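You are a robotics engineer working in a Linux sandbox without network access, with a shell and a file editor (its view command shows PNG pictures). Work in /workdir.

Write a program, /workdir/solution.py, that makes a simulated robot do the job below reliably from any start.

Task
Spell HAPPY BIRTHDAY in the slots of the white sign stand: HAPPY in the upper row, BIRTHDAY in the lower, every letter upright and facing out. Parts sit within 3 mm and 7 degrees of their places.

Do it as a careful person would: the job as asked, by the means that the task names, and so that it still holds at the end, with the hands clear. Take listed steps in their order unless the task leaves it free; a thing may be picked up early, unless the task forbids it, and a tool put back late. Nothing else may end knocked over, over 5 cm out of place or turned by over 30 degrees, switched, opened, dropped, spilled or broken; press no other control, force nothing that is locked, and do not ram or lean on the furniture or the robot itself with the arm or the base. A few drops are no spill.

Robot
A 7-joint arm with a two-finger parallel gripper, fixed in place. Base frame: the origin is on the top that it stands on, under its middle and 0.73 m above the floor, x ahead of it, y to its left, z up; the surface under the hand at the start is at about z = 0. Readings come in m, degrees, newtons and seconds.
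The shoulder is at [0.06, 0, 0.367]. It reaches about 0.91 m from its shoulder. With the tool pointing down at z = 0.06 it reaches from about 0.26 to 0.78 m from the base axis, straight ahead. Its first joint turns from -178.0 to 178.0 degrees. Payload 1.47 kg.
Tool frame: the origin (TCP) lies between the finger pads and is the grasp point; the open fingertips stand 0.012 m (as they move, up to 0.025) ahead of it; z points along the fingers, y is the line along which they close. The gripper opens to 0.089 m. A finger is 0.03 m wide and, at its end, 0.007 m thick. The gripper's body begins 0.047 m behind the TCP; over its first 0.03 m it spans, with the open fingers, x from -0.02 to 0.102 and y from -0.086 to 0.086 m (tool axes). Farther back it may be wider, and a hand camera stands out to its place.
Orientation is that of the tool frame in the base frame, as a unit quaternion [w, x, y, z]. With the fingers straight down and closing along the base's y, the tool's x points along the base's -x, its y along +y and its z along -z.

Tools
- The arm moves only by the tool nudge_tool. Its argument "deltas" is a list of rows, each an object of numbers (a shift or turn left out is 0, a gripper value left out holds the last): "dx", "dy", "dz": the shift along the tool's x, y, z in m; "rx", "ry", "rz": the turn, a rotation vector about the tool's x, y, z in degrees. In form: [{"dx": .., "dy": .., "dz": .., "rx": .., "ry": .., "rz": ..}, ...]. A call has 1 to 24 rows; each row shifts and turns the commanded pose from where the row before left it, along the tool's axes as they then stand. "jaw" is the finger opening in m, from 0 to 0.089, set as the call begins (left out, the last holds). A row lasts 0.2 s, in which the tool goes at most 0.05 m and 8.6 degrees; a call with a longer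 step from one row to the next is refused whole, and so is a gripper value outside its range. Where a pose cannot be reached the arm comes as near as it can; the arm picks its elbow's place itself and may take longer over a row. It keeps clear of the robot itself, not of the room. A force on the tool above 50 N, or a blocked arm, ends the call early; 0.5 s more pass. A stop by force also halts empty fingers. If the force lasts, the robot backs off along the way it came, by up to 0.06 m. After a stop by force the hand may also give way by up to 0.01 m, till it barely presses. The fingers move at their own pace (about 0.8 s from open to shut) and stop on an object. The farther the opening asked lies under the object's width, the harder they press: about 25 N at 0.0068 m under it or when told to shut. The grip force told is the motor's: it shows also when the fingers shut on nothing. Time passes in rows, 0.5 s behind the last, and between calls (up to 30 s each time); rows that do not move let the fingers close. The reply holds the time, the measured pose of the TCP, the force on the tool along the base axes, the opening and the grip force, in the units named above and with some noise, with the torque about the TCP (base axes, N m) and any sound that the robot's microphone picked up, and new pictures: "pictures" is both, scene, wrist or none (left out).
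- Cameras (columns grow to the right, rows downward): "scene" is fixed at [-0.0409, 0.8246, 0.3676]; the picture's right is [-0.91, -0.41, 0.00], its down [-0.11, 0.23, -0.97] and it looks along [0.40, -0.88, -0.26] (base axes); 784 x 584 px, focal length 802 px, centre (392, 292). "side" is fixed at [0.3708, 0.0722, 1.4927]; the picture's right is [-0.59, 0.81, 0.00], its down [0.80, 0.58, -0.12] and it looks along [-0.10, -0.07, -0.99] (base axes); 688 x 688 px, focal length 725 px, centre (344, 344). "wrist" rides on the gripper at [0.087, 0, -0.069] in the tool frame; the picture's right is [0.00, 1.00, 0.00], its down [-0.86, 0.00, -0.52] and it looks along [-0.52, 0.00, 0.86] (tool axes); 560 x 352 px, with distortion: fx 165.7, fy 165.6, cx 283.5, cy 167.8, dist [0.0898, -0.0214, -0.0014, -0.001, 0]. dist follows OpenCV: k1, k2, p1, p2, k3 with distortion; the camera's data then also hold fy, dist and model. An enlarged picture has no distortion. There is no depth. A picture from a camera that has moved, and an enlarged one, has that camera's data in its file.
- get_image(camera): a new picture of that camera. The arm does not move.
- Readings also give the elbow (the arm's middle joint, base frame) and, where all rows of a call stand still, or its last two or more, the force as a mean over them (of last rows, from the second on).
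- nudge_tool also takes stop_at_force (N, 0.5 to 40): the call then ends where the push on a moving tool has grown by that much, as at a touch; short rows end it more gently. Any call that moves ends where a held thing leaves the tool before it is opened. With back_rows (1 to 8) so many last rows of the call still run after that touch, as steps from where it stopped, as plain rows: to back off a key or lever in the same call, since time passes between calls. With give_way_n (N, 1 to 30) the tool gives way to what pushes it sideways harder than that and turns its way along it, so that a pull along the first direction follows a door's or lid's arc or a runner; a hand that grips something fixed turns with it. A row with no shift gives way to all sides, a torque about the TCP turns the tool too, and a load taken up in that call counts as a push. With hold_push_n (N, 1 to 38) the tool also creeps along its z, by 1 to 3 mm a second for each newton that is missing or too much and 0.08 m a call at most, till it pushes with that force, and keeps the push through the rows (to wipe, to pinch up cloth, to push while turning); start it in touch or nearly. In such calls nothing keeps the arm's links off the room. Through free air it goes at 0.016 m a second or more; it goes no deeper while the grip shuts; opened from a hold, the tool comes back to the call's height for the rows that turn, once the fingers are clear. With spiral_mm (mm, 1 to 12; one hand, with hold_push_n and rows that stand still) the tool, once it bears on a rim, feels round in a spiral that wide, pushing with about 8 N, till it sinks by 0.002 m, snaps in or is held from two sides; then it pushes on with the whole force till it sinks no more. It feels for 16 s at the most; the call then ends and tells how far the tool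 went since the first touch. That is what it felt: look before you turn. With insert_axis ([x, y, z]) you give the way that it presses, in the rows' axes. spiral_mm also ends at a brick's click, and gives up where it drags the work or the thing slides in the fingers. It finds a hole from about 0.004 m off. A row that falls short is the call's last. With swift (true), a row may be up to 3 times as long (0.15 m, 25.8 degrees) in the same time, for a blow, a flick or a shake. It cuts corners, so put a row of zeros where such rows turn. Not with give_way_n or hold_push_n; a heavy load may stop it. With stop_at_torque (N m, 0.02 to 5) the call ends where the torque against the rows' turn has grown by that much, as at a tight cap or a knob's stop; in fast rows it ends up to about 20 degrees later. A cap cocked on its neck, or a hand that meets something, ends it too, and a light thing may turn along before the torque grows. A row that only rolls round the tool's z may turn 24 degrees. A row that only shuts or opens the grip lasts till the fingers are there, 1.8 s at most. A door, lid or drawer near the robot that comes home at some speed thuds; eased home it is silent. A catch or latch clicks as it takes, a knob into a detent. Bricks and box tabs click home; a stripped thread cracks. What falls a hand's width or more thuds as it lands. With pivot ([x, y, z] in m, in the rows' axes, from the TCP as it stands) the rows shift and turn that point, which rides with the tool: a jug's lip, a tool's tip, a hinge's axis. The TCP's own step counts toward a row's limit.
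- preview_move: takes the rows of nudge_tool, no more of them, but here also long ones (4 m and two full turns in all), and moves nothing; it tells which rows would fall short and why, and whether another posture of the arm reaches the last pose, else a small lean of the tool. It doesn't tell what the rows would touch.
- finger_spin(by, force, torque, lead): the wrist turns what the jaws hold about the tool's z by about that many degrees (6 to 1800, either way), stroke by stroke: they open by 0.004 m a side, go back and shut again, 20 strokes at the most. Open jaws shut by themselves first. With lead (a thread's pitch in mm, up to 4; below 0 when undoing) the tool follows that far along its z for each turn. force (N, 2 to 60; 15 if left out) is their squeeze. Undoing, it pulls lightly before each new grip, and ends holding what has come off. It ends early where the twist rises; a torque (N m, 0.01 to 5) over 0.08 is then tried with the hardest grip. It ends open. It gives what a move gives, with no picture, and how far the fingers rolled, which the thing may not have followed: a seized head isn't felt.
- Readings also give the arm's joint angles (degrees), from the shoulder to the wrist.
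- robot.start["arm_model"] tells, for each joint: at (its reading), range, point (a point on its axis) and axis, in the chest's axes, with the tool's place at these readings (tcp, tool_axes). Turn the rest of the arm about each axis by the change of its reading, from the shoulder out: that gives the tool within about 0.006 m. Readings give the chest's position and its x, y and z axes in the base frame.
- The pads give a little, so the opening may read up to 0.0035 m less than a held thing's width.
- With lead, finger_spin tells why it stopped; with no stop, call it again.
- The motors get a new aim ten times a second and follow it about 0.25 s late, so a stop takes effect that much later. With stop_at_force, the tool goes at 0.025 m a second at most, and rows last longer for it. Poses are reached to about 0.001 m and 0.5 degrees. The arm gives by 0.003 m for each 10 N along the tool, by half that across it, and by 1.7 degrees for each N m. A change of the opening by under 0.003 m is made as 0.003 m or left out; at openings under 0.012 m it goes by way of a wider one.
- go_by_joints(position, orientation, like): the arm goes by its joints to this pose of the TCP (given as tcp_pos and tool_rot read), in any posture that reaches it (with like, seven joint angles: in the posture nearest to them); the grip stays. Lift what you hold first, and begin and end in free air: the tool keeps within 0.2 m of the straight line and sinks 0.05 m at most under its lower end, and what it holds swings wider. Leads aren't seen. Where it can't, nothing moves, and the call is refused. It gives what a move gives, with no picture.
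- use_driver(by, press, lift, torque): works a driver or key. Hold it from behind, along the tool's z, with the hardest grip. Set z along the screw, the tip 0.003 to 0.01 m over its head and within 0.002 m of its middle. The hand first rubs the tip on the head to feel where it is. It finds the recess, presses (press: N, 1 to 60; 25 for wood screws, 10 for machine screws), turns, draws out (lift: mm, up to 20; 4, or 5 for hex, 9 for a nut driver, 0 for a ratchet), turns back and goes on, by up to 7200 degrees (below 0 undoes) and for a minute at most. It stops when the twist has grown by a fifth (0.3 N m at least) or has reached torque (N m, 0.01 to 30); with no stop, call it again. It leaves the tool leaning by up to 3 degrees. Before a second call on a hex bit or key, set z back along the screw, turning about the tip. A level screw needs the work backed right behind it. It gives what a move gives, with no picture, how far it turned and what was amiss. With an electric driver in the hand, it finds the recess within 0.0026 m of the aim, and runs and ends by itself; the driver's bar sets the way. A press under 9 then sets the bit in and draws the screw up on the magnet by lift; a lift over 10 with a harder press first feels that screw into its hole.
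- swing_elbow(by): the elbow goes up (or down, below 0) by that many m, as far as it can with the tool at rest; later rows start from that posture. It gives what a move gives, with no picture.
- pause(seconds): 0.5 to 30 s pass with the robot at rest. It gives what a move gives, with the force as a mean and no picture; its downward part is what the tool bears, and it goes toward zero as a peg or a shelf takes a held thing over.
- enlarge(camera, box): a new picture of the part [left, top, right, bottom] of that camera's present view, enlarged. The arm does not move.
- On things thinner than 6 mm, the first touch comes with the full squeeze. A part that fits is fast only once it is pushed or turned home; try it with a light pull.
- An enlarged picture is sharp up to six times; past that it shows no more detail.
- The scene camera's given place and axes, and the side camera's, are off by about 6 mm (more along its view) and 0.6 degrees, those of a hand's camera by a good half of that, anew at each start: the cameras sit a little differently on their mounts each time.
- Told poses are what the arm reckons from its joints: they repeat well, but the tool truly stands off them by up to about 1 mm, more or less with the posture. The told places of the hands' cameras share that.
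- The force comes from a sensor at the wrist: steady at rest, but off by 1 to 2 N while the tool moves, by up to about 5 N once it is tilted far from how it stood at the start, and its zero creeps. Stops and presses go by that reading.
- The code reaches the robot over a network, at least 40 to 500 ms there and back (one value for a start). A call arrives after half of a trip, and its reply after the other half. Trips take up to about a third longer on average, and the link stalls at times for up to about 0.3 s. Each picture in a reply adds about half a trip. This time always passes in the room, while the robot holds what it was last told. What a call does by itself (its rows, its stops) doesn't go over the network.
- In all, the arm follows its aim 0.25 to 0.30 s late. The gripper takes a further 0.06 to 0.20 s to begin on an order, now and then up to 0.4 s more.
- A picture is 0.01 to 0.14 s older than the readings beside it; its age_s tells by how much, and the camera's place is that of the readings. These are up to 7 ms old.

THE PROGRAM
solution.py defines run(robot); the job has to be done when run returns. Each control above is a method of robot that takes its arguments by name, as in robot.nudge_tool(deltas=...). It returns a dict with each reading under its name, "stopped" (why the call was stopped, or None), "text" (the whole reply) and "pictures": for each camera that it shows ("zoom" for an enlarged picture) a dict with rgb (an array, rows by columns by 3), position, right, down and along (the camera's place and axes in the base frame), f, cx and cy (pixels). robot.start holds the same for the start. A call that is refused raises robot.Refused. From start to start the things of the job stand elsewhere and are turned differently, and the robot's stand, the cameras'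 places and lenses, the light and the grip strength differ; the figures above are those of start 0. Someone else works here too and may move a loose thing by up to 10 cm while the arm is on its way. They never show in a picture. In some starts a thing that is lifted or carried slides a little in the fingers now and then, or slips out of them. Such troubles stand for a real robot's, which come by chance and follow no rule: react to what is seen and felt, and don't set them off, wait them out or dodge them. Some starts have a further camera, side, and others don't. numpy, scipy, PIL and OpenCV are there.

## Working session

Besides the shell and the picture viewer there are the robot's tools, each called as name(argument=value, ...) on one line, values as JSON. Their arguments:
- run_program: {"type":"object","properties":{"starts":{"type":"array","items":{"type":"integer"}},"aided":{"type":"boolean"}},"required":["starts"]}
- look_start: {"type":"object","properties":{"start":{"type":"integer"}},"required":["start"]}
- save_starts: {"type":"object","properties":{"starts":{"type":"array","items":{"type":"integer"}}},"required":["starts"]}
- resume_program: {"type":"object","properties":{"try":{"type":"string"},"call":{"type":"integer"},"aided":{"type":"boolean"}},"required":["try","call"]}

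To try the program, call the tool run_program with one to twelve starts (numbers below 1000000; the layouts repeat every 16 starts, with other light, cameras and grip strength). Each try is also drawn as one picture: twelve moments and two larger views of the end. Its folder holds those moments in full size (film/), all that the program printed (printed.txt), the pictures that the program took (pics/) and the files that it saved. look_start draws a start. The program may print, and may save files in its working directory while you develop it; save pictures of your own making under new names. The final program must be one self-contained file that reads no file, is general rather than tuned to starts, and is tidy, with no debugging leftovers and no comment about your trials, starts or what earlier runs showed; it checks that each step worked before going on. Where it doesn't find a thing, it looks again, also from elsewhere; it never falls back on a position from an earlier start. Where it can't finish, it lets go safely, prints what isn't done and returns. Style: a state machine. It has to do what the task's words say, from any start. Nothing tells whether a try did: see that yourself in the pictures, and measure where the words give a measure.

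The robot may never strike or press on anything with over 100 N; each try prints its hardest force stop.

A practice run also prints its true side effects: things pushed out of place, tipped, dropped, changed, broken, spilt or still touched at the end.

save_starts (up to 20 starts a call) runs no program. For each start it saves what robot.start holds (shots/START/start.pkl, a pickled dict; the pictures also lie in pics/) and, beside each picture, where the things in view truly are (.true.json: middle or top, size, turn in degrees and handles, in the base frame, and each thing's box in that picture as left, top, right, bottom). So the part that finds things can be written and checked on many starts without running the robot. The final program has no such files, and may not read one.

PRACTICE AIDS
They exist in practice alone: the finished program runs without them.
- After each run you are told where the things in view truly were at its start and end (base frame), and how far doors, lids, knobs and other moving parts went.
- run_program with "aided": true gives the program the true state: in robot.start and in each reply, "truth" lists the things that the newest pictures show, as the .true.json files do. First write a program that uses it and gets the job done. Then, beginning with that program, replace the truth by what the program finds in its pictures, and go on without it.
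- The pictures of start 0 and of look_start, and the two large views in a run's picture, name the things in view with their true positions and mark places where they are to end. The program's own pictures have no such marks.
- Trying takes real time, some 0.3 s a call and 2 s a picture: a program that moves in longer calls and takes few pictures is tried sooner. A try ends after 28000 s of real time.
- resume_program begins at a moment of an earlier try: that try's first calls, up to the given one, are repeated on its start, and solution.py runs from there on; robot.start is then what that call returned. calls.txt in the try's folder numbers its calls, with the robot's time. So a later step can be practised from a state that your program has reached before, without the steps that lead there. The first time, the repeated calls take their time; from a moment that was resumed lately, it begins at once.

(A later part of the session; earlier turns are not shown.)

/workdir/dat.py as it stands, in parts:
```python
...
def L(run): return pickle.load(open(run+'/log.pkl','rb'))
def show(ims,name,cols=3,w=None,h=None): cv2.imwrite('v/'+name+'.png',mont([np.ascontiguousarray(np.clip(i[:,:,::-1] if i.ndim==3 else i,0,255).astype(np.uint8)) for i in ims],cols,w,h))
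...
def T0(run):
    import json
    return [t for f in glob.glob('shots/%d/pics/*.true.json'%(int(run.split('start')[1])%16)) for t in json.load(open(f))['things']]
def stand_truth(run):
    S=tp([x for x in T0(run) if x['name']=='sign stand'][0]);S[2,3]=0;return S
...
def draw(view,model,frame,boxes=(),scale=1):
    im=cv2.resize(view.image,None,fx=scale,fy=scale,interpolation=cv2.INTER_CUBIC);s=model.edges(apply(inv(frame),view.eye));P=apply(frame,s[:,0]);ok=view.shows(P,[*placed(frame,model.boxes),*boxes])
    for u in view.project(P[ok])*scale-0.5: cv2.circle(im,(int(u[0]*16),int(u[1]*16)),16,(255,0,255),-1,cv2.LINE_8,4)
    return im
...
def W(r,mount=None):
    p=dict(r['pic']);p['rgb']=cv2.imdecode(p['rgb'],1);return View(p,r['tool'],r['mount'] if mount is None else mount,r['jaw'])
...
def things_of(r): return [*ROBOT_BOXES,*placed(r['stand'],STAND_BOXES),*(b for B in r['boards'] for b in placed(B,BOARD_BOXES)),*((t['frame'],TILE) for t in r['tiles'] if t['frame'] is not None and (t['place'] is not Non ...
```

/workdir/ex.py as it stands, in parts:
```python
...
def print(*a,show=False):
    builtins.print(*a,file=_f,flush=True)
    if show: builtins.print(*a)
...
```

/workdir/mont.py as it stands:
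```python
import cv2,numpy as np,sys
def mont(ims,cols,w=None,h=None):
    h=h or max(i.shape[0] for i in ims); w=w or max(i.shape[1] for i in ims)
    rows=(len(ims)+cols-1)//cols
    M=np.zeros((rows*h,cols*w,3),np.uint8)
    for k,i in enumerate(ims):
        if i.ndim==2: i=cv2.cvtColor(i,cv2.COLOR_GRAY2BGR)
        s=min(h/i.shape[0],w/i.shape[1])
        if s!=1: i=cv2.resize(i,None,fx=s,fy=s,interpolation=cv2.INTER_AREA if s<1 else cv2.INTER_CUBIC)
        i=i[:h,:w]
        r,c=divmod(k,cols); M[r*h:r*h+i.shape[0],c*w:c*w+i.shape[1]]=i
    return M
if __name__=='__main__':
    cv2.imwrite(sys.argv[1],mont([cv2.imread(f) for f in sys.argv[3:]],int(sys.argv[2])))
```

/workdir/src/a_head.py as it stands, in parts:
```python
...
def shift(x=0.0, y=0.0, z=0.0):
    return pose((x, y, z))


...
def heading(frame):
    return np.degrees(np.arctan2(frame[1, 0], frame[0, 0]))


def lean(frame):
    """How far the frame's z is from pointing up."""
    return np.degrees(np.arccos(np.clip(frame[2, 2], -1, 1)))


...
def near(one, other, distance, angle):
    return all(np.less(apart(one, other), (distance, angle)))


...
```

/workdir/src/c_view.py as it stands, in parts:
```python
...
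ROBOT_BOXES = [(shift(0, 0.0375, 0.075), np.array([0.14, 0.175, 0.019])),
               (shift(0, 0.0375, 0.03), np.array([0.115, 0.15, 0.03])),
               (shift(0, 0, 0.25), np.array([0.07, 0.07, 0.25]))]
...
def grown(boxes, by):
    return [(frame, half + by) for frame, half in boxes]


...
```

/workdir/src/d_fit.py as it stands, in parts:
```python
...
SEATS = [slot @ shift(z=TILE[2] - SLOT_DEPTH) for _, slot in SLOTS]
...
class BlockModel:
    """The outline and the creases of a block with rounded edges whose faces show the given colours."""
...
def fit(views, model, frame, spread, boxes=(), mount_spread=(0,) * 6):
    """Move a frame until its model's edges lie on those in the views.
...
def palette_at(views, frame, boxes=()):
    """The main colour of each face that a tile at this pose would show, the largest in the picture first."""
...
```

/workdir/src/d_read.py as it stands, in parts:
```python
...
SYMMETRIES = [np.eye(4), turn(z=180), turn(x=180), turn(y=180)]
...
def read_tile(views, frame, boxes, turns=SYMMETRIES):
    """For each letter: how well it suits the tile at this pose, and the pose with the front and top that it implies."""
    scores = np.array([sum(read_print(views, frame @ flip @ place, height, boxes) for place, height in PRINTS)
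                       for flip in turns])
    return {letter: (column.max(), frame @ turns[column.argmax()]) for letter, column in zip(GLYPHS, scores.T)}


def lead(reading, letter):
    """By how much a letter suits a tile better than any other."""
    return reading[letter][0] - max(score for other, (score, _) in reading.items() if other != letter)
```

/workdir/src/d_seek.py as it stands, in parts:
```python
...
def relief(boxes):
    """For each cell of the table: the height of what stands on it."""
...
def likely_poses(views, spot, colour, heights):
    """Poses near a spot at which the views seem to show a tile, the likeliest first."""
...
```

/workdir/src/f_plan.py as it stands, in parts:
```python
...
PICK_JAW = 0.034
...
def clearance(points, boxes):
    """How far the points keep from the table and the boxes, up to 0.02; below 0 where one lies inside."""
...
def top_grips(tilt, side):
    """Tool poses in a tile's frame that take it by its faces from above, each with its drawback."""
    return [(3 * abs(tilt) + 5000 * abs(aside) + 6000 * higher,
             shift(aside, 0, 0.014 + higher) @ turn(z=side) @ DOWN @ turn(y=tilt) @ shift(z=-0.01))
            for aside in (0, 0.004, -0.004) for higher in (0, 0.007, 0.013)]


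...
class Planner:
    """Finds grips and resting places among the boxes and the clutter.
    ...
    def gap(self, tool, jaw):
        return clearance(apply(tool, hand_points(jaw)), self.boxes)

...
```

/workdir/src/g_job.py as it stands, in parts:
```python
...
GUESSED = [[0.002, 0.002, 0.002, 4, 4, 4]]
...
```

```bash
cd /workdir && cat src/b_kin.py src/c_view.py; cat dat.py; cat dev/log.py dev/drops2.py dev/moves.py
```

```text
# ---------------------------------------------------------------- arm kinematics

SHOULDER = np.array([0.06, 0.0, 0.367])
UPPER_ARM = np.array([0.0525, 0.0, 0.293])
FOREARM = np.array([-0.0775, 0.0, 0.3426])
HAND = np.array([-0.076, 0.0, 0.247])
TOOL_AT_ZERO = np.diag([-1.0, -1.0, 1.0])
LIMITS = np.array([[-175, 175], [-116, 118], [-175, 175], [28, 181], [-175, 175], [-95, 178], [-175, 175.0]])
LIMIT_COMFORT = np.array([15, 15, 15, 8, 12, 15, 15.0])

# Balls (link, centre, radius) that roughly fill the robot. Link 0 is the fixed part, link 7 the tool.
INNER_BALLS = [(0, (0, 0, -0.24), 0.055), (0, (0, 0, -0.17), 0.048), (0, (0, 0, -0.1), 0.048),
               (1, (0, 0, 0), 0.052), (2, (0, 0.06, 0), 0.052), (2, (0, 0.095, 0), 0.05),
               (2, (0, 0.075, 0.07), 0.05), (2, (0, 0.02, 0.13), 0.048)]
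OUTER_BALLS = [(5, (0, -0.04, -0.11), 0.03), (5, (0, -0.075, -0.05), 0.028), (5, (0, -0.06, 0), 0.04),
               (6, (0, 0, 0), 0.04), (6, (-0.076, 0, 0), 0.045), (6, (-0.076, 0, 0.07), 0.042),
               (7, (0, 0, -0.09), 0.045), (7, (0.085, 0, -0.07), 0.025)]
ELBOW_BALLS = [(2, (0, 0.075, 0.07), 0.05), (2, (0, 0, 0.19), 0.05), (3, (0, 0, 0), 0.06),
               (4, (0, -0.08, 0), 0.05), (4, (-0.06, -0.05, 0.07), 0.05)]
MAST, MAST_RADIUS = np.array([-0.095, 0.165]), 0.03
HAND_EXTREMES = np.array([(0, 0, 0.055), (0.1, 0, -0.05), (0, 0.06, 0), (0, -0.06, 0)])
CLEAR_Z = 0.128
TURNING_ARM = (-13.0, 0.0, 136.0)
VIA_SPREAD = np.array([15, 20, 15, 20, 20, 20, 10.0])


def about(axis, degrees):
    """A stack of rotation matrices about the y (1) or z (2) axis."""
    cos, sin = np.cos(np.radians(degrees)), np.sin(np.radians(degrees))
    i, j = (axis + 1) % 3, (axis + 2) % 3
    result = np.zeros(cos.shape + (3, 3))
    result[..., axis, axis] = 1
    result[..., i, i], result[..., j, j], result[..., i, j], result[..., j, i] = cos, cos, -sin, sin
    return result


def links(joints):
    """Origins and axes of the links 0 to 7 for a stack of postures."""
    origins = [np.tile(SHOULDER, (len(joints), 1))]
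    axes = [np.tile(np.eye(3), (len(joints), 1, 1))]
    for i in range(7):
        axes.append(axes[-1] @ about(1 if i % 2 else 2, joints[:, i]))
        offset = {2: UPPER_ARM, 4: FOREARM, 6: HAND}.get(i, np.zeros(3))
        origins.append(origins[-1] + axes[-1 if i == 2 else -2] @ offset)
    axes[7] = axes[7] @ TOOL_AT_ZERO
    return origins, axes


def postures(tool, spacing=3.0):
    """The postures that put the tool at a pose, one for each branch and sampled angle of the last joint."""
    plain = np.degrees(np.arctan2(tool[1, 3], tool[0, 3] - SHOULDER[0])) - heading(tool)
    q7 = plain + np.arange(0, 360, spacing)
    hand = tool[:3, :3] @ TOOL_AT_ZERO @ about(2, -q7)
    wrist = tool[:3, 3] - SHOULDER - hand @ HAND
    upper, fore = np.linalg.norm(UPPER_ARM), np.linalg.norm(FOREARM)
    straight = np.arctan2(UPPER_ARM[0], UPPER_ARM[2]) - np.arctan2(FOREARM[0], FOREARM[2])
    found = []
    with np.errstate(invalid="ignore"):
        q4 = np.degrees(straight + np.arccos(((wrist ** 2).sum(1) - upper ** 2 - fore ** 2) / (2 * upper * fore)))
        in_forearm = about(1, -q4) @ UPPER_ARM + FOREARM
        in_hand = np.einsum("nji,nj->ni", hand, wrist)
        roll = np.degrees(np.arcsin(-in_hand[:, 1] / in_forearm[:, 0]))
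        for q5, sign in itertools.product((roll, 180 - roll), (1, -1)):
            q6 = np.degrees(np.arctan2(in_forearm[:, 0] * np.cos(np.radians(q5)), in_forearm[:, 2])
                            - np.arctan2(in_hand[:, 0], in_hand[:, 2]))
            arm = hand @ about(1, -q6) @ about(2, -q5) @ about(1, -q4)
            q1 = np.degrees(np.arctan2(sign * arm[:, 1, 2], sign * arm[:, 0, 2]))
            q2 = np.degrees(sign * np.arccos(np.clip(arm[:, 2, 2], -1, 1)))
            q3 = np.degrees(np.arctan2(sign * arm[:, 2, 1], -sign * arm[:, 2, 0]))
            found.append(np.stack([q1, q2, q3, q4, q5, q6, q7], 1))
    found = np.concatenate(found)
    middle = LIMITS.mean(1)
    found = (found[np.isfinite(found).all(1)] - middle + 180) % 360 - 180 + middle
    return found[((found > LIMITS[:, 0] + 2) & (found < LIMITS[:, 1] - 2)).all(1)]


def body_gap(origins, axes):
    """The narrowest gap between the hand and the robot's own body, or between the elbow and the mast."""
    def placed(balls):
        return (np.stack([origins[k] + axes[k] @ np.array(centre, float) for k, centre, _ in balls], 1),
                np.array([radius for _, _, radius in balls]))

    (inner, inner_r), (outer, outer_r), (elbow, elbow_r) = map(placed, (INNER_BALLS, OUTER_BALLS, ELBOW_BALLS))
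    gap = (np.linalg.norm(inner[:, :, None] - outer[:, None], axis=-1) - inner_r[:, None] - outer_r).min((1, 2))
    return np.minimum(gap, (np.linalg.norm(elbow[..., :2] - MAST, axis=-1) - elbow_r - MAST_RADIUS).min(1))


def strain(joints):
    """How awkward postures are: near a joint's end or the robot's body, with the wrist low or the elbow swung out."""
    origins, axes = links(joints)
    margin = np.minimum(joints - LIMITS[:, 0], LIMITS[:, 1] - joints)
    swing = np.degrees(np.arcsin(np.minimum(np.abs(axes[4][:, 2, 1]), 1)))
    return (150 * (np.maximum(1 - margin / LIMIT_COMFORT, 0) ** 2).sum(1) + 1000 * (margin < 1).any(1)
            + 150 * np.maximum(1 - body_gap(origins, axes) / 0.06, 0) ** 2 + 1000 * (origins[3][:, 2] < 0.3)
            + 4000 * np.maximum(0.165 - origins[6][:, 2], 0) + 1000 * (origins[6][:, 2] < 0.115)
            + swing + 0.25 * np.abs(joints[:, 4]) + 0.15 * np.abs(joints[:, 2]))


def follow(joints, target):
    """Predict a straight move from each posture: the end postures and the worst strain on the way."""
    origins, axes = links(joints)
    start, start_axes = origins[7], axes[7]
    swing = Rotation.from_matrix(target[:3, :3] @ start_axes[0].T).as_rotvec()
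    length = max(np.linalg.norm(target[:3, 3] - start[0]), 0.3 * np.linalg.norm(swing), 1e-3)
    steps = int(np.ceil(length / 0.005))
    worst = np.zeros(len(joints))
    for share in np.arange(1, steps + 1) / steps:
        aim = start + (target[:3, 3] - start) * share
        aim_axes = Rotation.from_rotvec(swing * share).as_matrix() @ start_axes
        before = joints
        for _ in range(3):
            origins, axes = links(joints)
            spins = np.stack([axes[i + 1][:, :, 1 if i % 2 else 2] for i in range(7)], 1)
            arms = origins[7][:, None] - np.stack(origins[1:], 1)
            jacobian = np.concatenate([np.cross(spins, arms), spins], 2)
            error = np.concatenate([aim - origins[7], 0.5 * np.cross(axes[7], aim_axes, axis=1).sum(2)], 1)
            square = jacobian.transpose(0, 2, 1) @ jacobian + 1e-6 * np.eye(6)
            joints = joints + np.degrees(jacobian @ np.linalg.solve(square, error[..., None]))[..., 0]
        degrees_per_mm = np.abs(joints - before).max(1) * steps / length / 1000
        short = np.linalg.norm(error[:, :3], axis=1) > 0.002
        worst = np.maximum(worst, strain(joints) + 25 * degrees_per_mm + 1000 * short)
    return joints, worst


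def plan(path):
    """Postures for a path's first pose from which straight moves reach the others: (costs, postures), best first."""
    if any(len(postures(tool, 6.0)) == 0 for tool in path[1:]):
        return np.zeros(0), np.zeros((0, 7))
    starts = postures(path[0])
    if len(starts) == 0:
        return np.zeros(0), starts
    cost = strain(starts)
    keep = np.argsort(cost)[:120]
    starts, cost, joints = starts[keep], cost[keep], starts[keep]
    for tool in path[1:]:
        joints, worst = follow(joints, tool)
        cost = np.maximum(cost, worst)
    order = [i for i in np.argsort(cost) if cost[i] < 1000]
    return cost[order], starts[order]


def path_cost(path):
    costs, _ = plan(path)
    return costs[0] if len(costs) else np.inf


def tool_at(joints):
    origins, axes = links(joints[None])
    result = shift(*origins[7][0])
    result[:3, :3] = axes[7][0]
    return result


def room(joints):
    """For each posture: the height of the lowest point of the hand and a held tile, and the gap to the body."""
    origins, axes = links(joints)
    return (origins[7][:, None, 2] + axes[7][:, 2] @ HAND_EXTREMES.T).min(1), body_gap(origins, axes)


def route(start, end):
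    """Postures through which a move by the joints stays high and clear of the body, or None."""
    heights, gaps = room(np.array([start, end]))
    floor, least_gap = min(CLEAR_Z, heights.min() - 0.003), min(0.03, gaps.min() - 0.003)

    def free(ways):
        height, gap = room(ways.reshape(-1, 7))
        return ((height > floor) & (gap > least_gap)).reshape(ways.shape[:-1]).all(0)

    if free(np.linspace(start, end, 30)):
        return [end]
    dice = np.random.default_rng(0)
    stops = start + dice.uniform(0, 1, (400, 1)) * (end - start) + dice.normal(0, 1, (400, 7)) * VIA_SPREAD
    stops = np.clip(stops, LIMITS[:, 0] + 8, LIMITS[:, 1] - 8)
    stops = stops[free(np.linspace(start, stops, 20)) & free(np.linspace(stops, end, 20))]
    if len(stops) == 0:
        return None
    detour = np.linalg.norm(stops - start, axis=1) + np.linalg.norm(stops - end, axis=1)
    return [stops[np.argmin(detour + 0.1 * strain(stops))], end]


def turning_stops(start, end):
    """Postures in which the wrist is straightened and turned over, high above the table."""
    sweep = end[4] - start[4]
    if abs(sweep) < 70:
        return []
    places = links(np.array([start, end]))[0][7] - SHOULDER
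    arm = [np.degrees(np.arctan2(places[:, 1], places[:, 0])).mean(), *TURNING_ARM]
    roll = np.clip(end[6], max(-165, -165 - sweep), min(165, 165 - sweep))
    return [np.array([*arm, start[4], 0, roll + sweep]), np.array([*arm, end[4], 0, roll])]


def bow(start, end):
    """How far the tool leaves the straight line in a move by the joints."""
    one, middle, other = links(np.linspace(start, end, 3))[0][7]
    return np.linalg.norm(middle - (one + other) / 2)


# ---------------------------------------------------------------- pictures

TIP_OPEN, TIP_SHUT, JAW_MAX = 0.012, 0.025, 0.089
# A finger's thickness between two distances from its tip.
FINGER = [(0.008, 0, 0.02), (0.012, 0.02, 0.038), (0.028, 0.038, 0.05), (0.046, 0.05, 0.09)]
WORK_AREA = np.array([[0.05, -0.88], [0.9, 0.88]])
CELL = 0.0025
ROBOT_BOXES = [(shift(0, 0.0375, 0.075), np.array([0.14, 0.175, 0.019])),
               (shift(0, 0.0375, 0.03), np.array([0.115, 0.15, 0.03])),
               (shift(0, 0, 0.25), np.array([0.07, 0.07, 0.25]))]


def camera_pose(picture):
    result = shift(*picture["position"])
    result[:3, :3] = Rotation.from_matrix(np.array([picture[k] for k in ("right", "down", "along")]).T).as_matrix()
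    return result


def tip_reach(jaw):
    """How far the fingertips stand ahead of the TCP."""
    return TIP_SHUT - (TIP_SHUT - TIP_OPEN) * (jaw / JAW_MAX) ** 2.5


def gripper_boxes(jaw):
    """Boxes (pose in the tool frame, half size) that fill the gripper's body, fingers and finger links."""
    tip, boxes = tip_reach(jaw), [(shift(z=-0.1), np.array([0.036, 0.055, 0.054]))]
    for side, (thick, front, back) in itertools.product((1, -1), FINGER):
        middle = shift(y=side * (jaw + thick) / 2, z=tip - (front + back) / 2)
        boxes.append((middle, np.array([0.015, thick / 2, (back - front) / 2])))
    return boxes


def grown(boxes, by):
    return [(frame, half + by) for frame, half in boxes]


def placed(frame, boxes):
    return [(frame @ middle, half) for middle, half in boxes]


def hidden(eye, points, boxes):
    """Which points are hidden from the eye by any of the boxes."""
    result = np.zeros(len(points), bool)
    for frame, half in boxes:
        back = inv(frame)
        origin = apply(back, eye)
        ray = apply(back, points) - origin
        ray[np.abs(ray) < 1e-9] = 1e-9
        one, other = (-half - origin) / ray, (half - origin) / ray
        enter, leave = np.minimum(one, other).max(1), np.maximum(one, other).min(1)
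        result |= (enter < leave) & (enter < 1) & (leave > 0)
    return result


def lookup(image, pixels):
    """Interpolate an image at an array of pixel positions."""
    flat = (pixels.reshape(-1, 2) - 0.5).astype(np.float32)
    grid = np.pad(flat, ((0, -len(flat) % 256 + 256), (0, 0))).reshape(-1, 256, 2)
    values = cv2.remap(image, grid, None, cv2.INTER_LINEAR, borderMode=cv2.BORDER_REPLICATE)
    return values.reshape(-1, *image.shape[2:])[:len(flat)].reshape(*pixels.shape[:-1], *image.shape[2:])


class View:
    """An undistorted picture of the wrist camera, with the hand's pose when it was taken."""

    def __init__(self, picture, tool, mount, jaw):
        self.image = cv2.GaussianBlur(picture["rgb"].astype(np.float32), (0, 0), 0.7)
        self.size = np.array(self.image.shape[1::-1])
        self.focal, self.centre = picture["f"], np.array([picture["cx"], picture["cy"]])
        self.tool, self.mount, self.jaw = tool, mount, jaw

    @property
    def camera(self):
        return self.tool @ self.mount

    @property
    def eye(self):
        return self.camera[:3, 3]

    def project(self, points):
        local = apply(inv(self.camera), points)
        return self.centre + self.focal * local[..., :2] / np.maximum(local[..., 2:], 1e-4)

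    def shows(self, points, boxes=(), border=3):
        """Which points lie in the picture, behind neither the gripper nor any of the boxes."""
        pixels = self.project(points)
        inside = ((pixels > border) & (pixels < self.size - border)).all(-1)
        gripper = placed(self.tool, grown(gripper_boxes(self.jaw), 0.002))
        inside[inside] = ~hidden(self.eye, points[inside], [*gripper, *boxes])
        return inside

    def colours(self, points):
        return lookup(self.image, self.project(points))


def table_grid(z):
    xs, ys = (np.arange(low, high, CELL) for low, high in WORK_AREA.T)
    return np.stack(np.broadcast_arrays(xs[:, None], ys, z), -1)


def top_views(views, z):
    """Each view laid on the plane at height z, with the table's colour as (1, 1, 1), and how sharp it is there."""
    grid = table_grid(z)
    pictures, weights = [], []
    for view in views:
        weight = view.shows(grid, ROBOT_BOXES) * (view.focal * (view.eye[2] - z)
                                                  / ((grid - view.eye) ** 2).sum(-1)) ** 3
        picture = view.colours(grid)
        sample = picture[::4, ::4][weight[::4, ::4] > 0.15 * weight.max()]
        warm = sample[sample[:, 0] > 1.25 * sample[:, 2]]
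        pictures.append(picture / np.median(warm if len(warm) > 50 else sample, axis=0))
        weights.append(weight)
    return np.array(pictures), np.array(weights)


def mosaic(views, z):
    pictures, weights = top_views(views, z)
    return (((pictures * weights[..., None]).sum(0) + 1) / (weights.sum(0)[..., None] + 1)).astype(np.float32)
import pickle,glob,time,os,numpy as np,cv2
from mont import mont
for _f in sorted(glob.glob('src/[a-d]*.py')): exec(compile(open(_f).read(),_f,'exec'))
np.set_printoptions(suppress=True,precision=2,linewidth=200)
RUNS=['runs/012_start4']+sorted(glob.glob('runs/013_*'))
def L(run): return pickle.load(open(run+'/log.pkl','rb'))
def show(ims,name,cols=3,w=None,h=None): cv2.imwrite('v/'+name+'.png',mont([np.ascontiguousarray(np.clip(i[:,:,::-1] if i.ndim==3 else i,0,255).astype(np.uint8)) for i in ims],cols,w,h))
def told(log):
    m=inv(log[0]['tool'])@camera_pose(log[0]['pic']);return m
def V(r,mount): return View(r['pic'],r['tool'],mount,r['jaw'])
def tp(t): return pose(t['centre'],[0,0,t['yaw']])
def T0(run):
    import json
    return [t for f in glob.glob('shots/%d/pics/*.true.json'%(int(run.split('start')[1])%16)) for t in json.load(open(f))['things']]
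def stand_truth(run):
    S=tp([x for x in T0(run) if x['name']=='sign stand'][0]);S[2,3]=0;return S
def err(A,B):
    E=inv(A)@B;return np.r_[E[:3,3]*1000,rotation_of(E)]
def calib(log,run):
    m=told(log);S=stand_truth(run)@pose([0.003,-0.003,0],[0,0,1.5]);vs=[V(r,m) for r in log if r['tag']=='cal']
    S,sup,ch=fit(vs,StandModel(),S,[.005,.005,.0007,.1,.1,2],(),[.002,.002,.003,.4,.4,.4])
    return S,sup,m@ch,ch,len(vs)
def draw(view,model,frame,boxes=(),scale=1):
    im=cv2.resize(view.image,None,fx=scale,fy=scale,interpolation=cv2.INTER_CUBIC);s=model.edges(apply(inv(frame),view.eye));P=apply(frame,s[:,0]);ok=view.shows(P,[*placed(frame,model.boxes),*boxes])
    for u in view.project(P[ok])*scale-0.5: cv2.circle(im,(int(u[0]*16),int(u[1]*16)),16,(255,0,255),-1,cv2.LINE_8,4)
    return im
for _f in sorted(glob.glob('src/[e-z]*.py')): exec(compile(open(_f).read(),_f,'exec'))
def W(r,mount=None):
    p=dict(r['pic']);p['rgb']=cv2.imdecode(p['rgb'],1);return View(p,r['tool'],r['mount'] if mount is None else mount,r['jaw'])
def falls(runs=None):
    out=[]
    for run in runs or sorted(glob.glob('runs/020_*')):
        log=L(run);ref=log[:4];txt=[l for l in open(run+'/log.txt') if l.startswith('fell')]
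        for l in txt:
            import re
            place=int(l.split()[1]);c=np.array(eval(re.search(r'\[.*?\]',l)[0]));ov=[r for r in log if r['tag']=='overview' and r['place']==place];cl=[r for r in log if r['tag']=='close' and r['place']==place]
            t=min([t for r in cl+ov for t in r['truth'] if 'letter' in t['name']],key=lambda t:np.linalg.norm(t['centre']-c))
            out.append(dict(run=run,place=place,truth=t,over=ov,close=cl,ref=ref,first=log[:4],tile=[x for x in ov[0]['tiles'] if x['place']==place][0]));ref=ov
    return out
def things_of(r): return [*ROBOT_BOXES,*placed(r['stand'],STAND_BOXES),*(b for B in r['boards'] for b in placed(B,BOARD_BOXES)),*((t['frame'],TILE) for t in r['tiles'] if t['frame'] is not None and (t['place'] is not None or len(t['palette'])))]


# ================= DEV
import pickle,builtins,time,traceback,sys
np.set_printoptions(suppress=True,precision=2,linewidth=200)
_f=open('log.txt','w');LOG=[];G={'state':'','truth':[],'n':0}
def say(*a,show=False):
    builtins.print(*a,file=_f,flush=True)
    if show: builtins.print(*a)
def tp(t): return pose(t['centre'],[0,0,t['yaw']])
def err(A,B):
    E=inv(A)@B;return np.r_[E[:3,3]*1000,rotation_of(E)].round(1)
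class Spy:
    def __init__(s,robot): s.r=robot;s.start=robot.start;s.Refused=robot.Refused
    def __getattr__(s,name):
        def call(**k):
            G['n']+=1;r=getattr(s.r,name)(**k)
            if name=='enlarge':
                G['truth']=r.get('truth',[]);a=G['job'].arm;p=dict(r['pictures']['zoom']);p['rgb']=cv2.imencode('.jpg',p['rgb'],[cv2.IMWRITE_JPEG_QUALITY,97,cv2.IMWRITE_JPEG_SAMPLING_FACTOR,0x111111])[1];j=G['job']
                LOG.append(dict(tag=G['state'],n=G['n'],pic=p,truth=G['truth'],tool=a.tool,mount=a.mount,jaw=a.jaw,stand=j.stand,boards=list(j.boards),hold=j.hold,place=j.tile and j.tile.place,tiles=[dict(frame=t.frame if t.located else None,last=t.frame,palette=[t.colour],place=t.place,seated=t.seated) for t in j.tiles]))
            else:
                G['reply']=r
                if r.get('stopped') or k.get('stop_at_force',9)<=4: say('   ',G['n'],name,r.get('stopped'),r['tcp_pos'],'F',r['ft_force'],'T',r['torque'],r['grip_width'])
            return r
        return call
_fit=fit
def fit(views,model,frame,spread,*a,**k):
    out=_fit(views,model,frame,spread,*a,**k);F=out[0];name='sign' if isinstance(model,StandModel) else 'letter';T=[t for t in G['truth'] if name in t['name'] and 'board' not in t['name']];e=''
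    if T:
        t=min(T,key=lambda t:np.linalg.norm(t['centre'][:2]-F[:2,3]));P=tp(t)
        if name=='sign': P[2,3]=0
        if abs(heading(inv(P)@F))>90: P=P@turn(z=180)
        e=(err(P,F),t['tilt']) if t['tilt']<8 else (((F[:3,3]-P[:3,3])*1000).round(1),'lean %.0f/%d'%(lean(F),t['tilt']))
    say('    fit',len(LOG)-1,name,len(views),'sup %.2f'%out[1],'moved',err(frame,F),'vs truth',*e);return out
def _wrap(name):
    old=getattr(Job,name)
    def new(s):
        G['state']=name;t=s.tile;say(G['n'],'t',G.get('reply',{}).get('time_s'),name.upper(),t and t.place,s.arm.joints.round())
        try: return old(s)
        except Exception as e:
            say('  !!',G['n'],name,t and t.place,type(e).__name__,e,s.arm.tool[:3,3],show=True);raise
    setattr(Job,name,new)
for _s in State:
    if _s.name!='DONE': _wrap(_s.name.lower())
def run(robot):
    G['job']=job=Job(Spy(robot))
    try: job.run()
    except Exception: traceback.print_exc(file=sys.stdout)
    finally:
        pickle.dump(LOG,open('log.pkl','wb'));say('end',G['n'],G['reply']['time_s'],sum(t.seated for t in job.tiles),[t.setbacks for t in job.tiles if t.setbacks],show=True)
_arrived=Arm.arrived
def _arr(s,target):
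    ok=_arrived(s,target)
    if not ok and not s.stopped: say('    short',G['n'],err(target,s.tool),s.joints.round(),G['reply']['text'][:260].replace('\n',' '))
    return ok
Arm.arrived=_arr

_carry0=Job.carry;DROPPED=set();dice=None
def _carry(s):
    global dice,PLAN
    arm=s.arm;tile=s.tile
    if dice is None: dice=np.random.default_rng(int(abs(s.stand[1,3])*1e4));PLAN=set(dice.choice(13,4,replace=False))
    if tile.place not in PLAN or tile.place in DROPPED: return _carry0(s)
    DROPPED.add(tile.place);seat=s.seat(tile);a=arm.tool[:3,3];G['state']='dropping'
    for _ in range(20):
        u=dice.uniform(0,1);P=shift(*((seat[:2,3]-a[:2])*u+dice.normal(0,.01,2)))@arm.tool
        if arm.visit([[P@turn(z=d)] for d in dice.permutation([0,30,-30,60,-60])]): break
    v=dice.normal(0,.03,2);arm.shut_to=None;arm.line(shift(*v)@arm.aim@turn(*dice.normal(0,4,3)),step=.012,jaw=.02)
    say(G['n'],'TEST DROP',tile.place,arm.tool[:3,3]);raise Dropped('test')
Job.carry=_carry

_carry1=Job.carry;_pick1=Job.pick;MOVED=set();dice2=None
def _disp(frame):
    a=dice2.uniform(0,6.28);d=dice2.uniform(.01,.1);return shift(*frame[:2,3])@shift(d*np.cos(a),d*np.sin(a))@turn(z=dice2.uniform(-20,20))@shift(*-frame[:2,3])
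def _init(s):
    global dice2,WHEN
    if dice2 is None: dice2=np.random.default_rng(int(abs(s.stand[0,3])*1e4));WHEN=dice2.choice(13,4,replace=False)
def _carry2(s):
    _init(s);k=('s',s.tile.place)
    if s.tile.place in WHEN[:2] and k not in MOVED:
        MOVED.add(k)
        for _ in range(30):
            D=_disp(s.stand)
            if D[0,3]*0==0 and (D@s.seat(s.tile))[0,3]>.24 and np.linalg.norm((D@s.seat(s.tile))[:2,3])<.65: break
        say(G['n'],'TEST MOVE stand',s.tile.place,err(s.stand,D@s.stand),show=True);s.move_stand(D@s.stand)
    return _carry1(s)
def _pick2(s):
    _init(s);k=('b',s.tile.place)
    if s.tile.place in WHEN[2:] and k not in MOVED:
        MOVED.add(k)
        i=min(range(len(s.boards)),key=lambda i:apart(s.boards[i],s.tile.frame)[0]);B=s.boards[i];D=_disp(B)
        say(G['n'],'TEST MOVE board',s.tile.place,err(B,D@B),show=True)
        for t in s.tiles:
            if any(near(t.frame,B@p,.012,181) for p in POCKETS): t.frame=D@t.frame
        s.boards[i]=D@B
    return _pick1(s)
Job.carry=_carry2;Job.pick=_pick2
```

```bash
cd /workdir && cat /tmp/t50.py; cat /tmp/t51.py; cat lv.py lp.py
```

```text
from dat import *
log=L('runs/026_start41')
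rs=log[326:332];vs=[W(r) for r in rs];r=rs[0]
tile=[t for t in r['tiles'] if t['place']==11][0];col=tile['palette'][0]
boxes=grown(things_of(r),.0003)
T=[t for t in rs[0]['truth'] if t['centre'][2]<.01 and 'letter tile' in t['name']][0];print(T,col)
heights=relief(things_of(r)[3:])
F=likely_poses(vs[:4],shift(*T['centre']),col,heights)[0]
model=BlockModel([col,*palette_at(vs,F,boxes)[:3]])
F,sup,_=fit(vs,model,F,GUESSED[0],boxes);print(sup,F)
rd=read_tile(vs,F,boxes,SYMMETRIES);print({k:round(v[0],2) for k,v in rd.items()},lead(rd,'P'))
print([(c.round(),akin(c,col).round(2)) for c in palette_at(vs,F,boxes)])
show([draw(v,model,F,boxes) for v in vs],'m',cols=3,w=560,h=350)
from dat import *
log=L('runs/026_start8')
r=log[308];vs=[W(x) for x in log[271:280]];print([x['tag'] for x in log[270:284]])
t=[t for t in r['tiles'] if t['place']==7][0];F=t['last']
boxes=[b for b in things_of(r) if not near(b[0],F,.001,1)];cl=clutter_map(vs,things_of(r))
P=Planner(boxes,cl,r['boards'],[],[]);end=r['stand']@SEATS[7]
for tilt,side in itertools.product((0,8,-8,16,-16),(0,180)):
    cost,grip=min(((d+tightness(min(P.gap(F@g,PICK_JAW),P.gap(end@g,.012))),g) for d,g in top_grips(tilt,side)),key=first)
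    print(tilt,side,round(min(cost,9999)),[(round(P.risk(f@grip)),round(min(least_cost(approaches(f@grip,f[:3,2]*rise)),9999))) for f,rise in ((F,PICK_RISE),(end,PLACE_RISE))])
m=mosaic(vs,0.06)*130;m[...,0]+=cl*120
log=L('runs/026_start12');ims=[W(x).image for x in log[319:325]]
show([m]+ims,'m',cols=3,w=600,h=330)
"""python3 lv.py run from_call to_call [v]: compact view of a dev log"""
import re,sys
t=open('runs/%s/log.txt'%sys.argv[1]).read();lo,hi=int(sys.argv[2]),int(sys.argv[3]);v=len(sys.argv)>4
t=re.sub(r'stopped in row (\d+): .*? \[',r'row \1 [',t)
for b in re.split(r'\n(?=\d+ t )',t):
    L=b.split('\n');h=L[0].split()
    if not h[0].isdigit() or not lo<=int(h[0])<=hi or (h[3]=='CHOOSE' and len(L)==1): continue
    if v: print('\n'.join(re.sub(r' +',' ',l)[:130] for l in L));continue
    out=[]
    for l in L[1:]:
        m=re.match(r'\s+fit (\d+) (\w+) (\d+) sup ([\d.]+).*vs truth ?(.*)',l)
        if m and m[2]=='letter':
            e=re.search(r'\[(.*?)\]',m[5]);e=e and max(abs(float(x)) for x in e[1].split()[:3])
            ln=re.search(r'lean \S+',m[5]);out.append('%s:%s/%s%s'%(m[1],m[4],e,'L'+ln[0][5:] if ln else ''))
        elif '!!' in l or 'TEST' in l: out.append(re.sub(r' +',' ',l)[:100])
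    print(h[0],h[3][:7],h[4],' '.join(out[:7]))
"""python3 lp.py run idx...: show logged pictures in v/m.png"""
import sys;sys.path.insert(0,'.')
from dat import *
log=L('runs/'+sys.argv[1]);ims=[]
for k in sys.argv[2:]:
    r=log[int(k)];im=np.clip(W(r).image,0,255).astype(np.uint8).copy();cv2.putText(im,'%s %s %s n%d'%(k,r['tag'],r['place'],r['n']),(5,22),0,.7,(0,255,255),2);ims.append(im)
show(ims,'m',cols=4,w=420,h=263)
```

```bash
cd /workdir && cat > /tmp/t52.py <<'EOF'
from dat import *
for run,a,b,place in (('runs/026_start41',326,332,11),('runs/026_start12',319,325,11)):
    log=L(run)
    rs=log[a:b];vs=[W(r) for r in rs];r=rs[0]
    tile=[t for t in r['tiles'] if t['place']==place][0];col=tile['palette'][0]
    boxes=grown(things_of(r),.0003)
    T=min([t for x in rs for t in x['truth'] if 'letter tile' in t['name']],key=lambda t:np.linalg.norm(t['centre'][:2]-rs[-1]['tool'][:2,3])+1*(t['centre'][2]>.03));print(T['centre'],T['tilt'])
    heights=relief(things_of(r)[3:])
    F=likely_poses(vs[:4],shift(*T['centre']),col,heights)[0]
    model=BlockModel([col,*palette_at(vs,F,boxes)[:3]])
    F,sup,_=fit(vs,model,F,GUESSED[0],boxes);print(sup,F[:3,3],lean(F))
    t=time.time();sups=[fit([v],model,F,[.0003]*3+[.5]*3,boxes)[1] for v in vs];print(np.array(sups),time.time()-t)
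    for sel in (vs,[v for v,s in zip(vs,sups) if s>max(sups)-.3]):
        rd=read_tile(sel,F,boxes,SYMMETRIES);print(len(sel),round(rd['P'][0],2),round(lead(rd,'P'),2),rd['P'][1][:3,1:3].T.round(1))
    show([draw(v,model,F,boxes) for v in vs],'m%s'%run[-2:],cols=3,w=400,h=250)
EOF
python3 - < /tmp/t52.py
```

```text
[0.505, -0.033, 0.006] 90
0.5277777777777778 [ 0.5  -0.03  0.01] 89.75859447235709
[0.24 0.77 0.76 0.72 0.   1.  ] 0.12806081771850586
6 -0.26 -0.02 [[-0.   0.   1. ]
 [-0.9 -0.3 -0. ]]
4 0.47 0.15 [[ 0.  -0.  -1. ]
 [ 0.9  0.3  0. ]]
[0.452, -0.114, 0.026] 180
0.7065217391304348 [ 0.45 -0.11  0.03] 0.3702048086702122
[0.84 0.77 0.97 0.76 0.91 0.07] 0.1342332363128662
6 -0.46 -0.02 [[ 0.6  0.8  0. ]
 [ 0.  -0.  -1. ]]
5 0.36 0.11 [[-0.6 -0.8 -0. ]
 [ 0.  -0.  -1. ]]
```

```bash
cd /workdir && cat > /tmp/t53.py <<'EOF'
from dat import *
log=L('runs/026_start8')
r=log[308]
t=[t for t in r['tiles'] if t['place']==7][0];F=t['last']
boxes=[b for b in things_of(r) if not near(b[0],F,.001,1)]
P=Planner(boxes,None,r['boards'],[],[]);end=r['stand']@SEATS[7];print(F[:3,3],lean(F),end[:3,3]*1000,heading(end), stand_truth('runs/026_start8')[:3,3]*1000,r['stand'][:3,3]*1000)
print([(x['centre'],x['yaw']) for x in r['truth'] if 'sign' in x['name']])
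for tilt,side in itertools.product((0,8,-8,16,-16),(0,180)):
    print(tilt,side,[(round(P.gap(F@g,PICK_JAW)*1000,1),round(P.gap(end@g,.012)*1000,1)) for d,g in top_grips(tilt,side)])
EOF
python3 - < /tmp/t53.py; python3 lv.py 026_start8 0 900 | tail -60
```

```text
[ 0.47 -0.11  0.04] 0.3096455278252424 [176.16 155.02  38.  ] -93.28800235965927 [214. 275.   0.] [214.14 275.54   0.  ]
[([0.214, 0.275, 0.033], -93.0)]
0 0 [(20.0, np.float64(-6.9)), (20.0, np.float64(0.1)), (20.0, np.float64(1.4)), (20.0, np.float64(-6.9)), (20.0, np.float64(0.1)), (20.0, np.float64(1.1)), (20.0, np.float64(-6.9)), (20.0, np.float64(0.1)), (20.0, np.float64(1.6))]
0 180 [(20.0, np.float64(-6.9)), (20.0, np.float64(0.1)), (20.0, np.float64(1.4)), (20.0, np.float64(-6.9)), (20.0, np.float64(0.1)), (20.0, np.float64(1.1)), (20.0, np.float64(-6.9)), (20.0, np.float64(0.1)), (20.0, np.float64(1.6))]
8 0 [(20.0, np.float64(-9.3)), (20.0, np.float64(-2.3)), (20.0, np.float64(1.5)), (20.0, np.float64(-9.3)), (20.0, np.float64(-2.3)), (20.0, np.float64(1.3)), (20.0, np.float64(-9.3)), (20.0, np.float64(-2.3)), (20.0, np.float64(1.8))]
8 180 [(20.0, np.float64(-9.3)), (20.0, np.float64(-2.3)), (20.0, np.float64(1.2)), (20.0, np.float64(-9.3)), (20.0, np.float64(-2.3)), (20.0, np.float64(1.0)), (20.0, np.float64(-9.3)), (20.0, np.float64(-2.3)), (20.0, np.float64(0.1))]
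-8 0 [(20.0, np.float64(-9.3)), (20.0, np.float64(-2.3)), (20.0, np.float64(1.2)), (20.0, np.float64(-9.3)), (20.0, np.float64(-2.3)), (20.0, np.float64(1.0)), (20.0, np.float64(-9.3)), (20.0, np.float64(-2.3)), (20.0, np.float64(0.1))]
-8 180 [(20.0, np.float64(-9.3)), (20.0, np.float64(-2.3)), (20.0, np.float64(1.5)), (20.0, np.float64(-9.3)), (20.0, np.float64(-2.3)), (20.0, np.float64(1.3)), (20.0, np.float64(-9.3)), (20.0, np.float64(-2.3)), (20.0, np.float64(1.8))]
16 0 [(20.0, np.float64(-12.4)), (20.0, np.float64(-5.4)), (20.0, np.float64(0.6)), (20.0, np.float64(-12.4)), (20.0, np.float64(-5.4)), (20.0, np.float64(0.6)), (20.0, np.float64(-12.4)), (20.0, np.float64(-5.4)), (20.0, np.float64(0.6))]
16 180 [(20.0, np.float64(-12.4)), (20.0, np.float64(-5.4)), (20.0, np.float64(0.6)), (20.0, np.float64(-12.4)), (20.0, np.float64(-5.4)), (20.0, np.float64(0.6)), (20.0, np.float64(-12.4)), (20.0, np.float64(-5.4)), (20.0, np.float64(-0.0))]
-16 0 [(20.0, np.float64(-12.4)), (20.0, np.float64(-5.4)), (20.0, np.float64(0.6)), (20.0, np.float64(-12.4)), (20.0, np.float64(-5.4)), (20.0, np.float64(0.6)), (20.0, np.float64(-12.4)), (20.0, np.float64(-5.4)), (20.0, np.float64(-0.0))]
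-16 180 [(np.float64(18.4), np.float64(-12.4)), (20.0, np.float64(-5.4)), (20.0, np.float64(0.6)), (np.float64(15.9), np.float64(-12.4)), (20.0, np.float64(-5.4)), (20.0, np.float64(0.6)), (np.float64(17.6), np.float64(-12.4)), (20.0, np.float64(-5.4)), (20.0, np.float64(0.6))]
296 CARRY 4 
298 INSERT 4 112:1.00/1.3
305 CHECK 4 114:1.00/1.3
307 PICK 5 115:0.89/2.1 315 TEST DROP 5 [0.17 0.23 0.19]
315 BACK_OF 5 
315 SEARCH 5 
345 EXAMINE 5 132:0.33/15.3
357 EXAMINE 5 136:0.56/3.3L90/90 138:0.46/5.0L89/90
369 PICK 5 139:0.52/4.6L91/90  !! 375 pick 5 Setback the D was not gripped [0.12 0.24 0.04]
375 BACK_OF 5 
376 EXAMINE 5 143:0.31/43.9
388 EXAMINE 5 
388 SEARCH 5 
418 EXAMINE 5 160:0.24/49.5
430 EXAMINE 5 164:0.21/50.1
438 EXAMINE 5 168:0.30/46.4
446 EXAMINE 5 172:0.19/32.2
454 EXAMINE 5 176:0.28/40.9
466 EXAMINE 5 
466 SEARCH 5 
496 EXAMINE 5 193:0.33/17.3
508 EXAMINE 5 197:0.18/24.5
519 EXAMINE 5 201:0.32/25.4
528 EXAMINE 5 205:0.28/41.9
536 EXAMINE 5 209:0.33/49.2
548 EXAMINE 5 
548 SEARCH 5 
578 EXAMINE 5 226:0.35/27.2
590 EXAMINE 5 230:0.22/49.2
598 EXAMINE 5 234:0.28/40.3
606 EXAMINE 5 238:0.28/22.5
614 EXAMINE 5 242:0.29/18.3
626 EXAMINE 5 
626 SEARCH 5 
657 EXAMINE 5 259:0.22/33.1
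669 EXAMINE 5 263:0.63/1.8L86/90 265:0.56/1.1L88/90
681 PICK 6 266:0.98/1.3
687 CARRY 6 
689 INSERT 6 267:1.00/1.2
696 CHECK 6 269:0.98/2.2
698 PICK 7 270:0.85/1.2 706 TEST DROP 7 [0.27 0.42 0.19]
706 BACK_OF 7 
706 SEARCH 7 
736 EXAMINE 7 287:0.78/0.8L90/90 289:0.82/0.7L90/90
748 PICK 7 290:1.00/0.4L90/90
754 PUT_DOW 7 291:0.85/1.2L90/90 291:0.96/2.8L90/90 292:0.92/3.0L90/90
762 EXAMINE 7 296:0.97/0.5L90/90 298:0.95/0.5L90/90
775 PICK 7 299:0.93/1.1L91/90
781 PUT_DOW 7 300:0.93/1.2L89/89 301:0.95/1.1
791 EXAMINE 7 305:0.72/0.7 307:0.76/0.7
805 PICK 7 308:1.00/1.2
812 PUT_DOW 7 309:1.00/1.3 310:1.00/1.1
822 EXAMINE 7 314:0.94/0.7 316:0.84/1.1
836 PICK 7 317:1.00/1.0
843 PUT_DOW 7 318:1.00/0.7 319:1.00/1.3
853 EXAMINE 7 323:0.95/0.7 325:0.93/0.6
867 PICK 7 326:1.00/1.2
874 PUT_DOW 7 327:1.00/1.6 328:1.00/1.3
886 EXAMINE 7 332:0.91/0.8 334:0.91/0.7
900 PICK 7 335:1.00/0.8
```

```bash
cd /workdir && cat > /tmp/t54.py <<'EOF'
from dat import *
for k in range(16):
    S=stand_truth('x_start%d'%k);P=np.array([(S@s)[:3,3] for s in SEATS]);i=np.argmin([clearance(p[None]*[1,1,0]+[0,0,.075],ROBOT_BOXES[:1]) +0*p[0] if 0 else np.linalg.norm(np.maximum(np.abs(p[:2]-[0,.0375])-[.137,.175],0)) for p in P])
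    T=T0('x_start%d'%k);tl=np.array([t['centre'] for t in T if 'letter' in t['name'] and 'board' not in t['name']])
    print(k,(S[:2,3]*1000).round(),round(heading(S)),'nearest slot',i,(P[i]*1000).round(),'d',round(1000*np.linalg.norm(np.maximum(np.abs(P[i,:2]-[0,.0375])-[.137,.175],0))),'far tile',np.linalg.norm(tl[:,:2],axis=1).max().round(3),'near',np.linalg.norm(tl[:,:2],axis=1).min().round(3))
EOF
python3 - < /tmp/t54.py
```

```text
0 [365. -72.] 56 nearest slot 8 [ 301. -113.   80.] d 164 far tile 0.62 near 0.303
1 [433.  49.] -58 nearest slot 0 [342. 136.  38.] d 205 far tile 0.79 near 0.279
2 [311. -68.] -8 nearest slot 0 [185. -82.  38.] d 48 far tile 0.65 near 0.295
3 [ 291. -173.] -89 nearest slot 0 [258. -51.  38.] d 121 far tile 0.685 near 0.269
4 [ 219. -168.] -94 nearest slot 3 [ 189. -148.   38.] d 53 far tile 0.714 near 0.269
5 [224. 289.] -90 nearest slot 6 [193. 201.  38.] d 56 far tile 0.779 near 0.304
6 [331. -68.] -95 nearest slot 6 [ 292. -152.   38.] d 156 far tile 0.613 near 0.307
7 [ 239. -223.] -95 nearest slot 1 [ 216. -133.   38.] d 79 far tile 0.739 near 0.291
8 [214. 275.] -93 nearest slot 7 [177. 154.  38.] d 40 far tile 0.799 near 0.303
9 [ 378. -250.] 9 nearest slot 8 [ 304. -231.   80.] d 192 far tile 0.685 near 0.307
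10 [ 261. -300.] -28 nearest slot 8 [ 213. -241.   80.] d 128 far tile 0.809 near 0.307
11 [214. 279.] -86 nearest slot 5 [187. 224.  38.] d 51 far tile 0.779 near 0.312
12 [ 272. -223.] -95 nearest slot 1 [ 249. -133.   38.] d 112 far tile 0.713 near 0.245
13 [ 246. -123.] -87 nearest slot 0 [209.  -2.  38.] d 72 far tile 0.616 near 0.267
14 [ 285. -222.] 21 nearest slot 8 [ 209. -219.   80.] d 109 far tile 0.76 near 0.279
15 [351.  78.] 136 nearest slot 12 [280. 105.  80.] d 143 far tile 0.613 near 0.319
```

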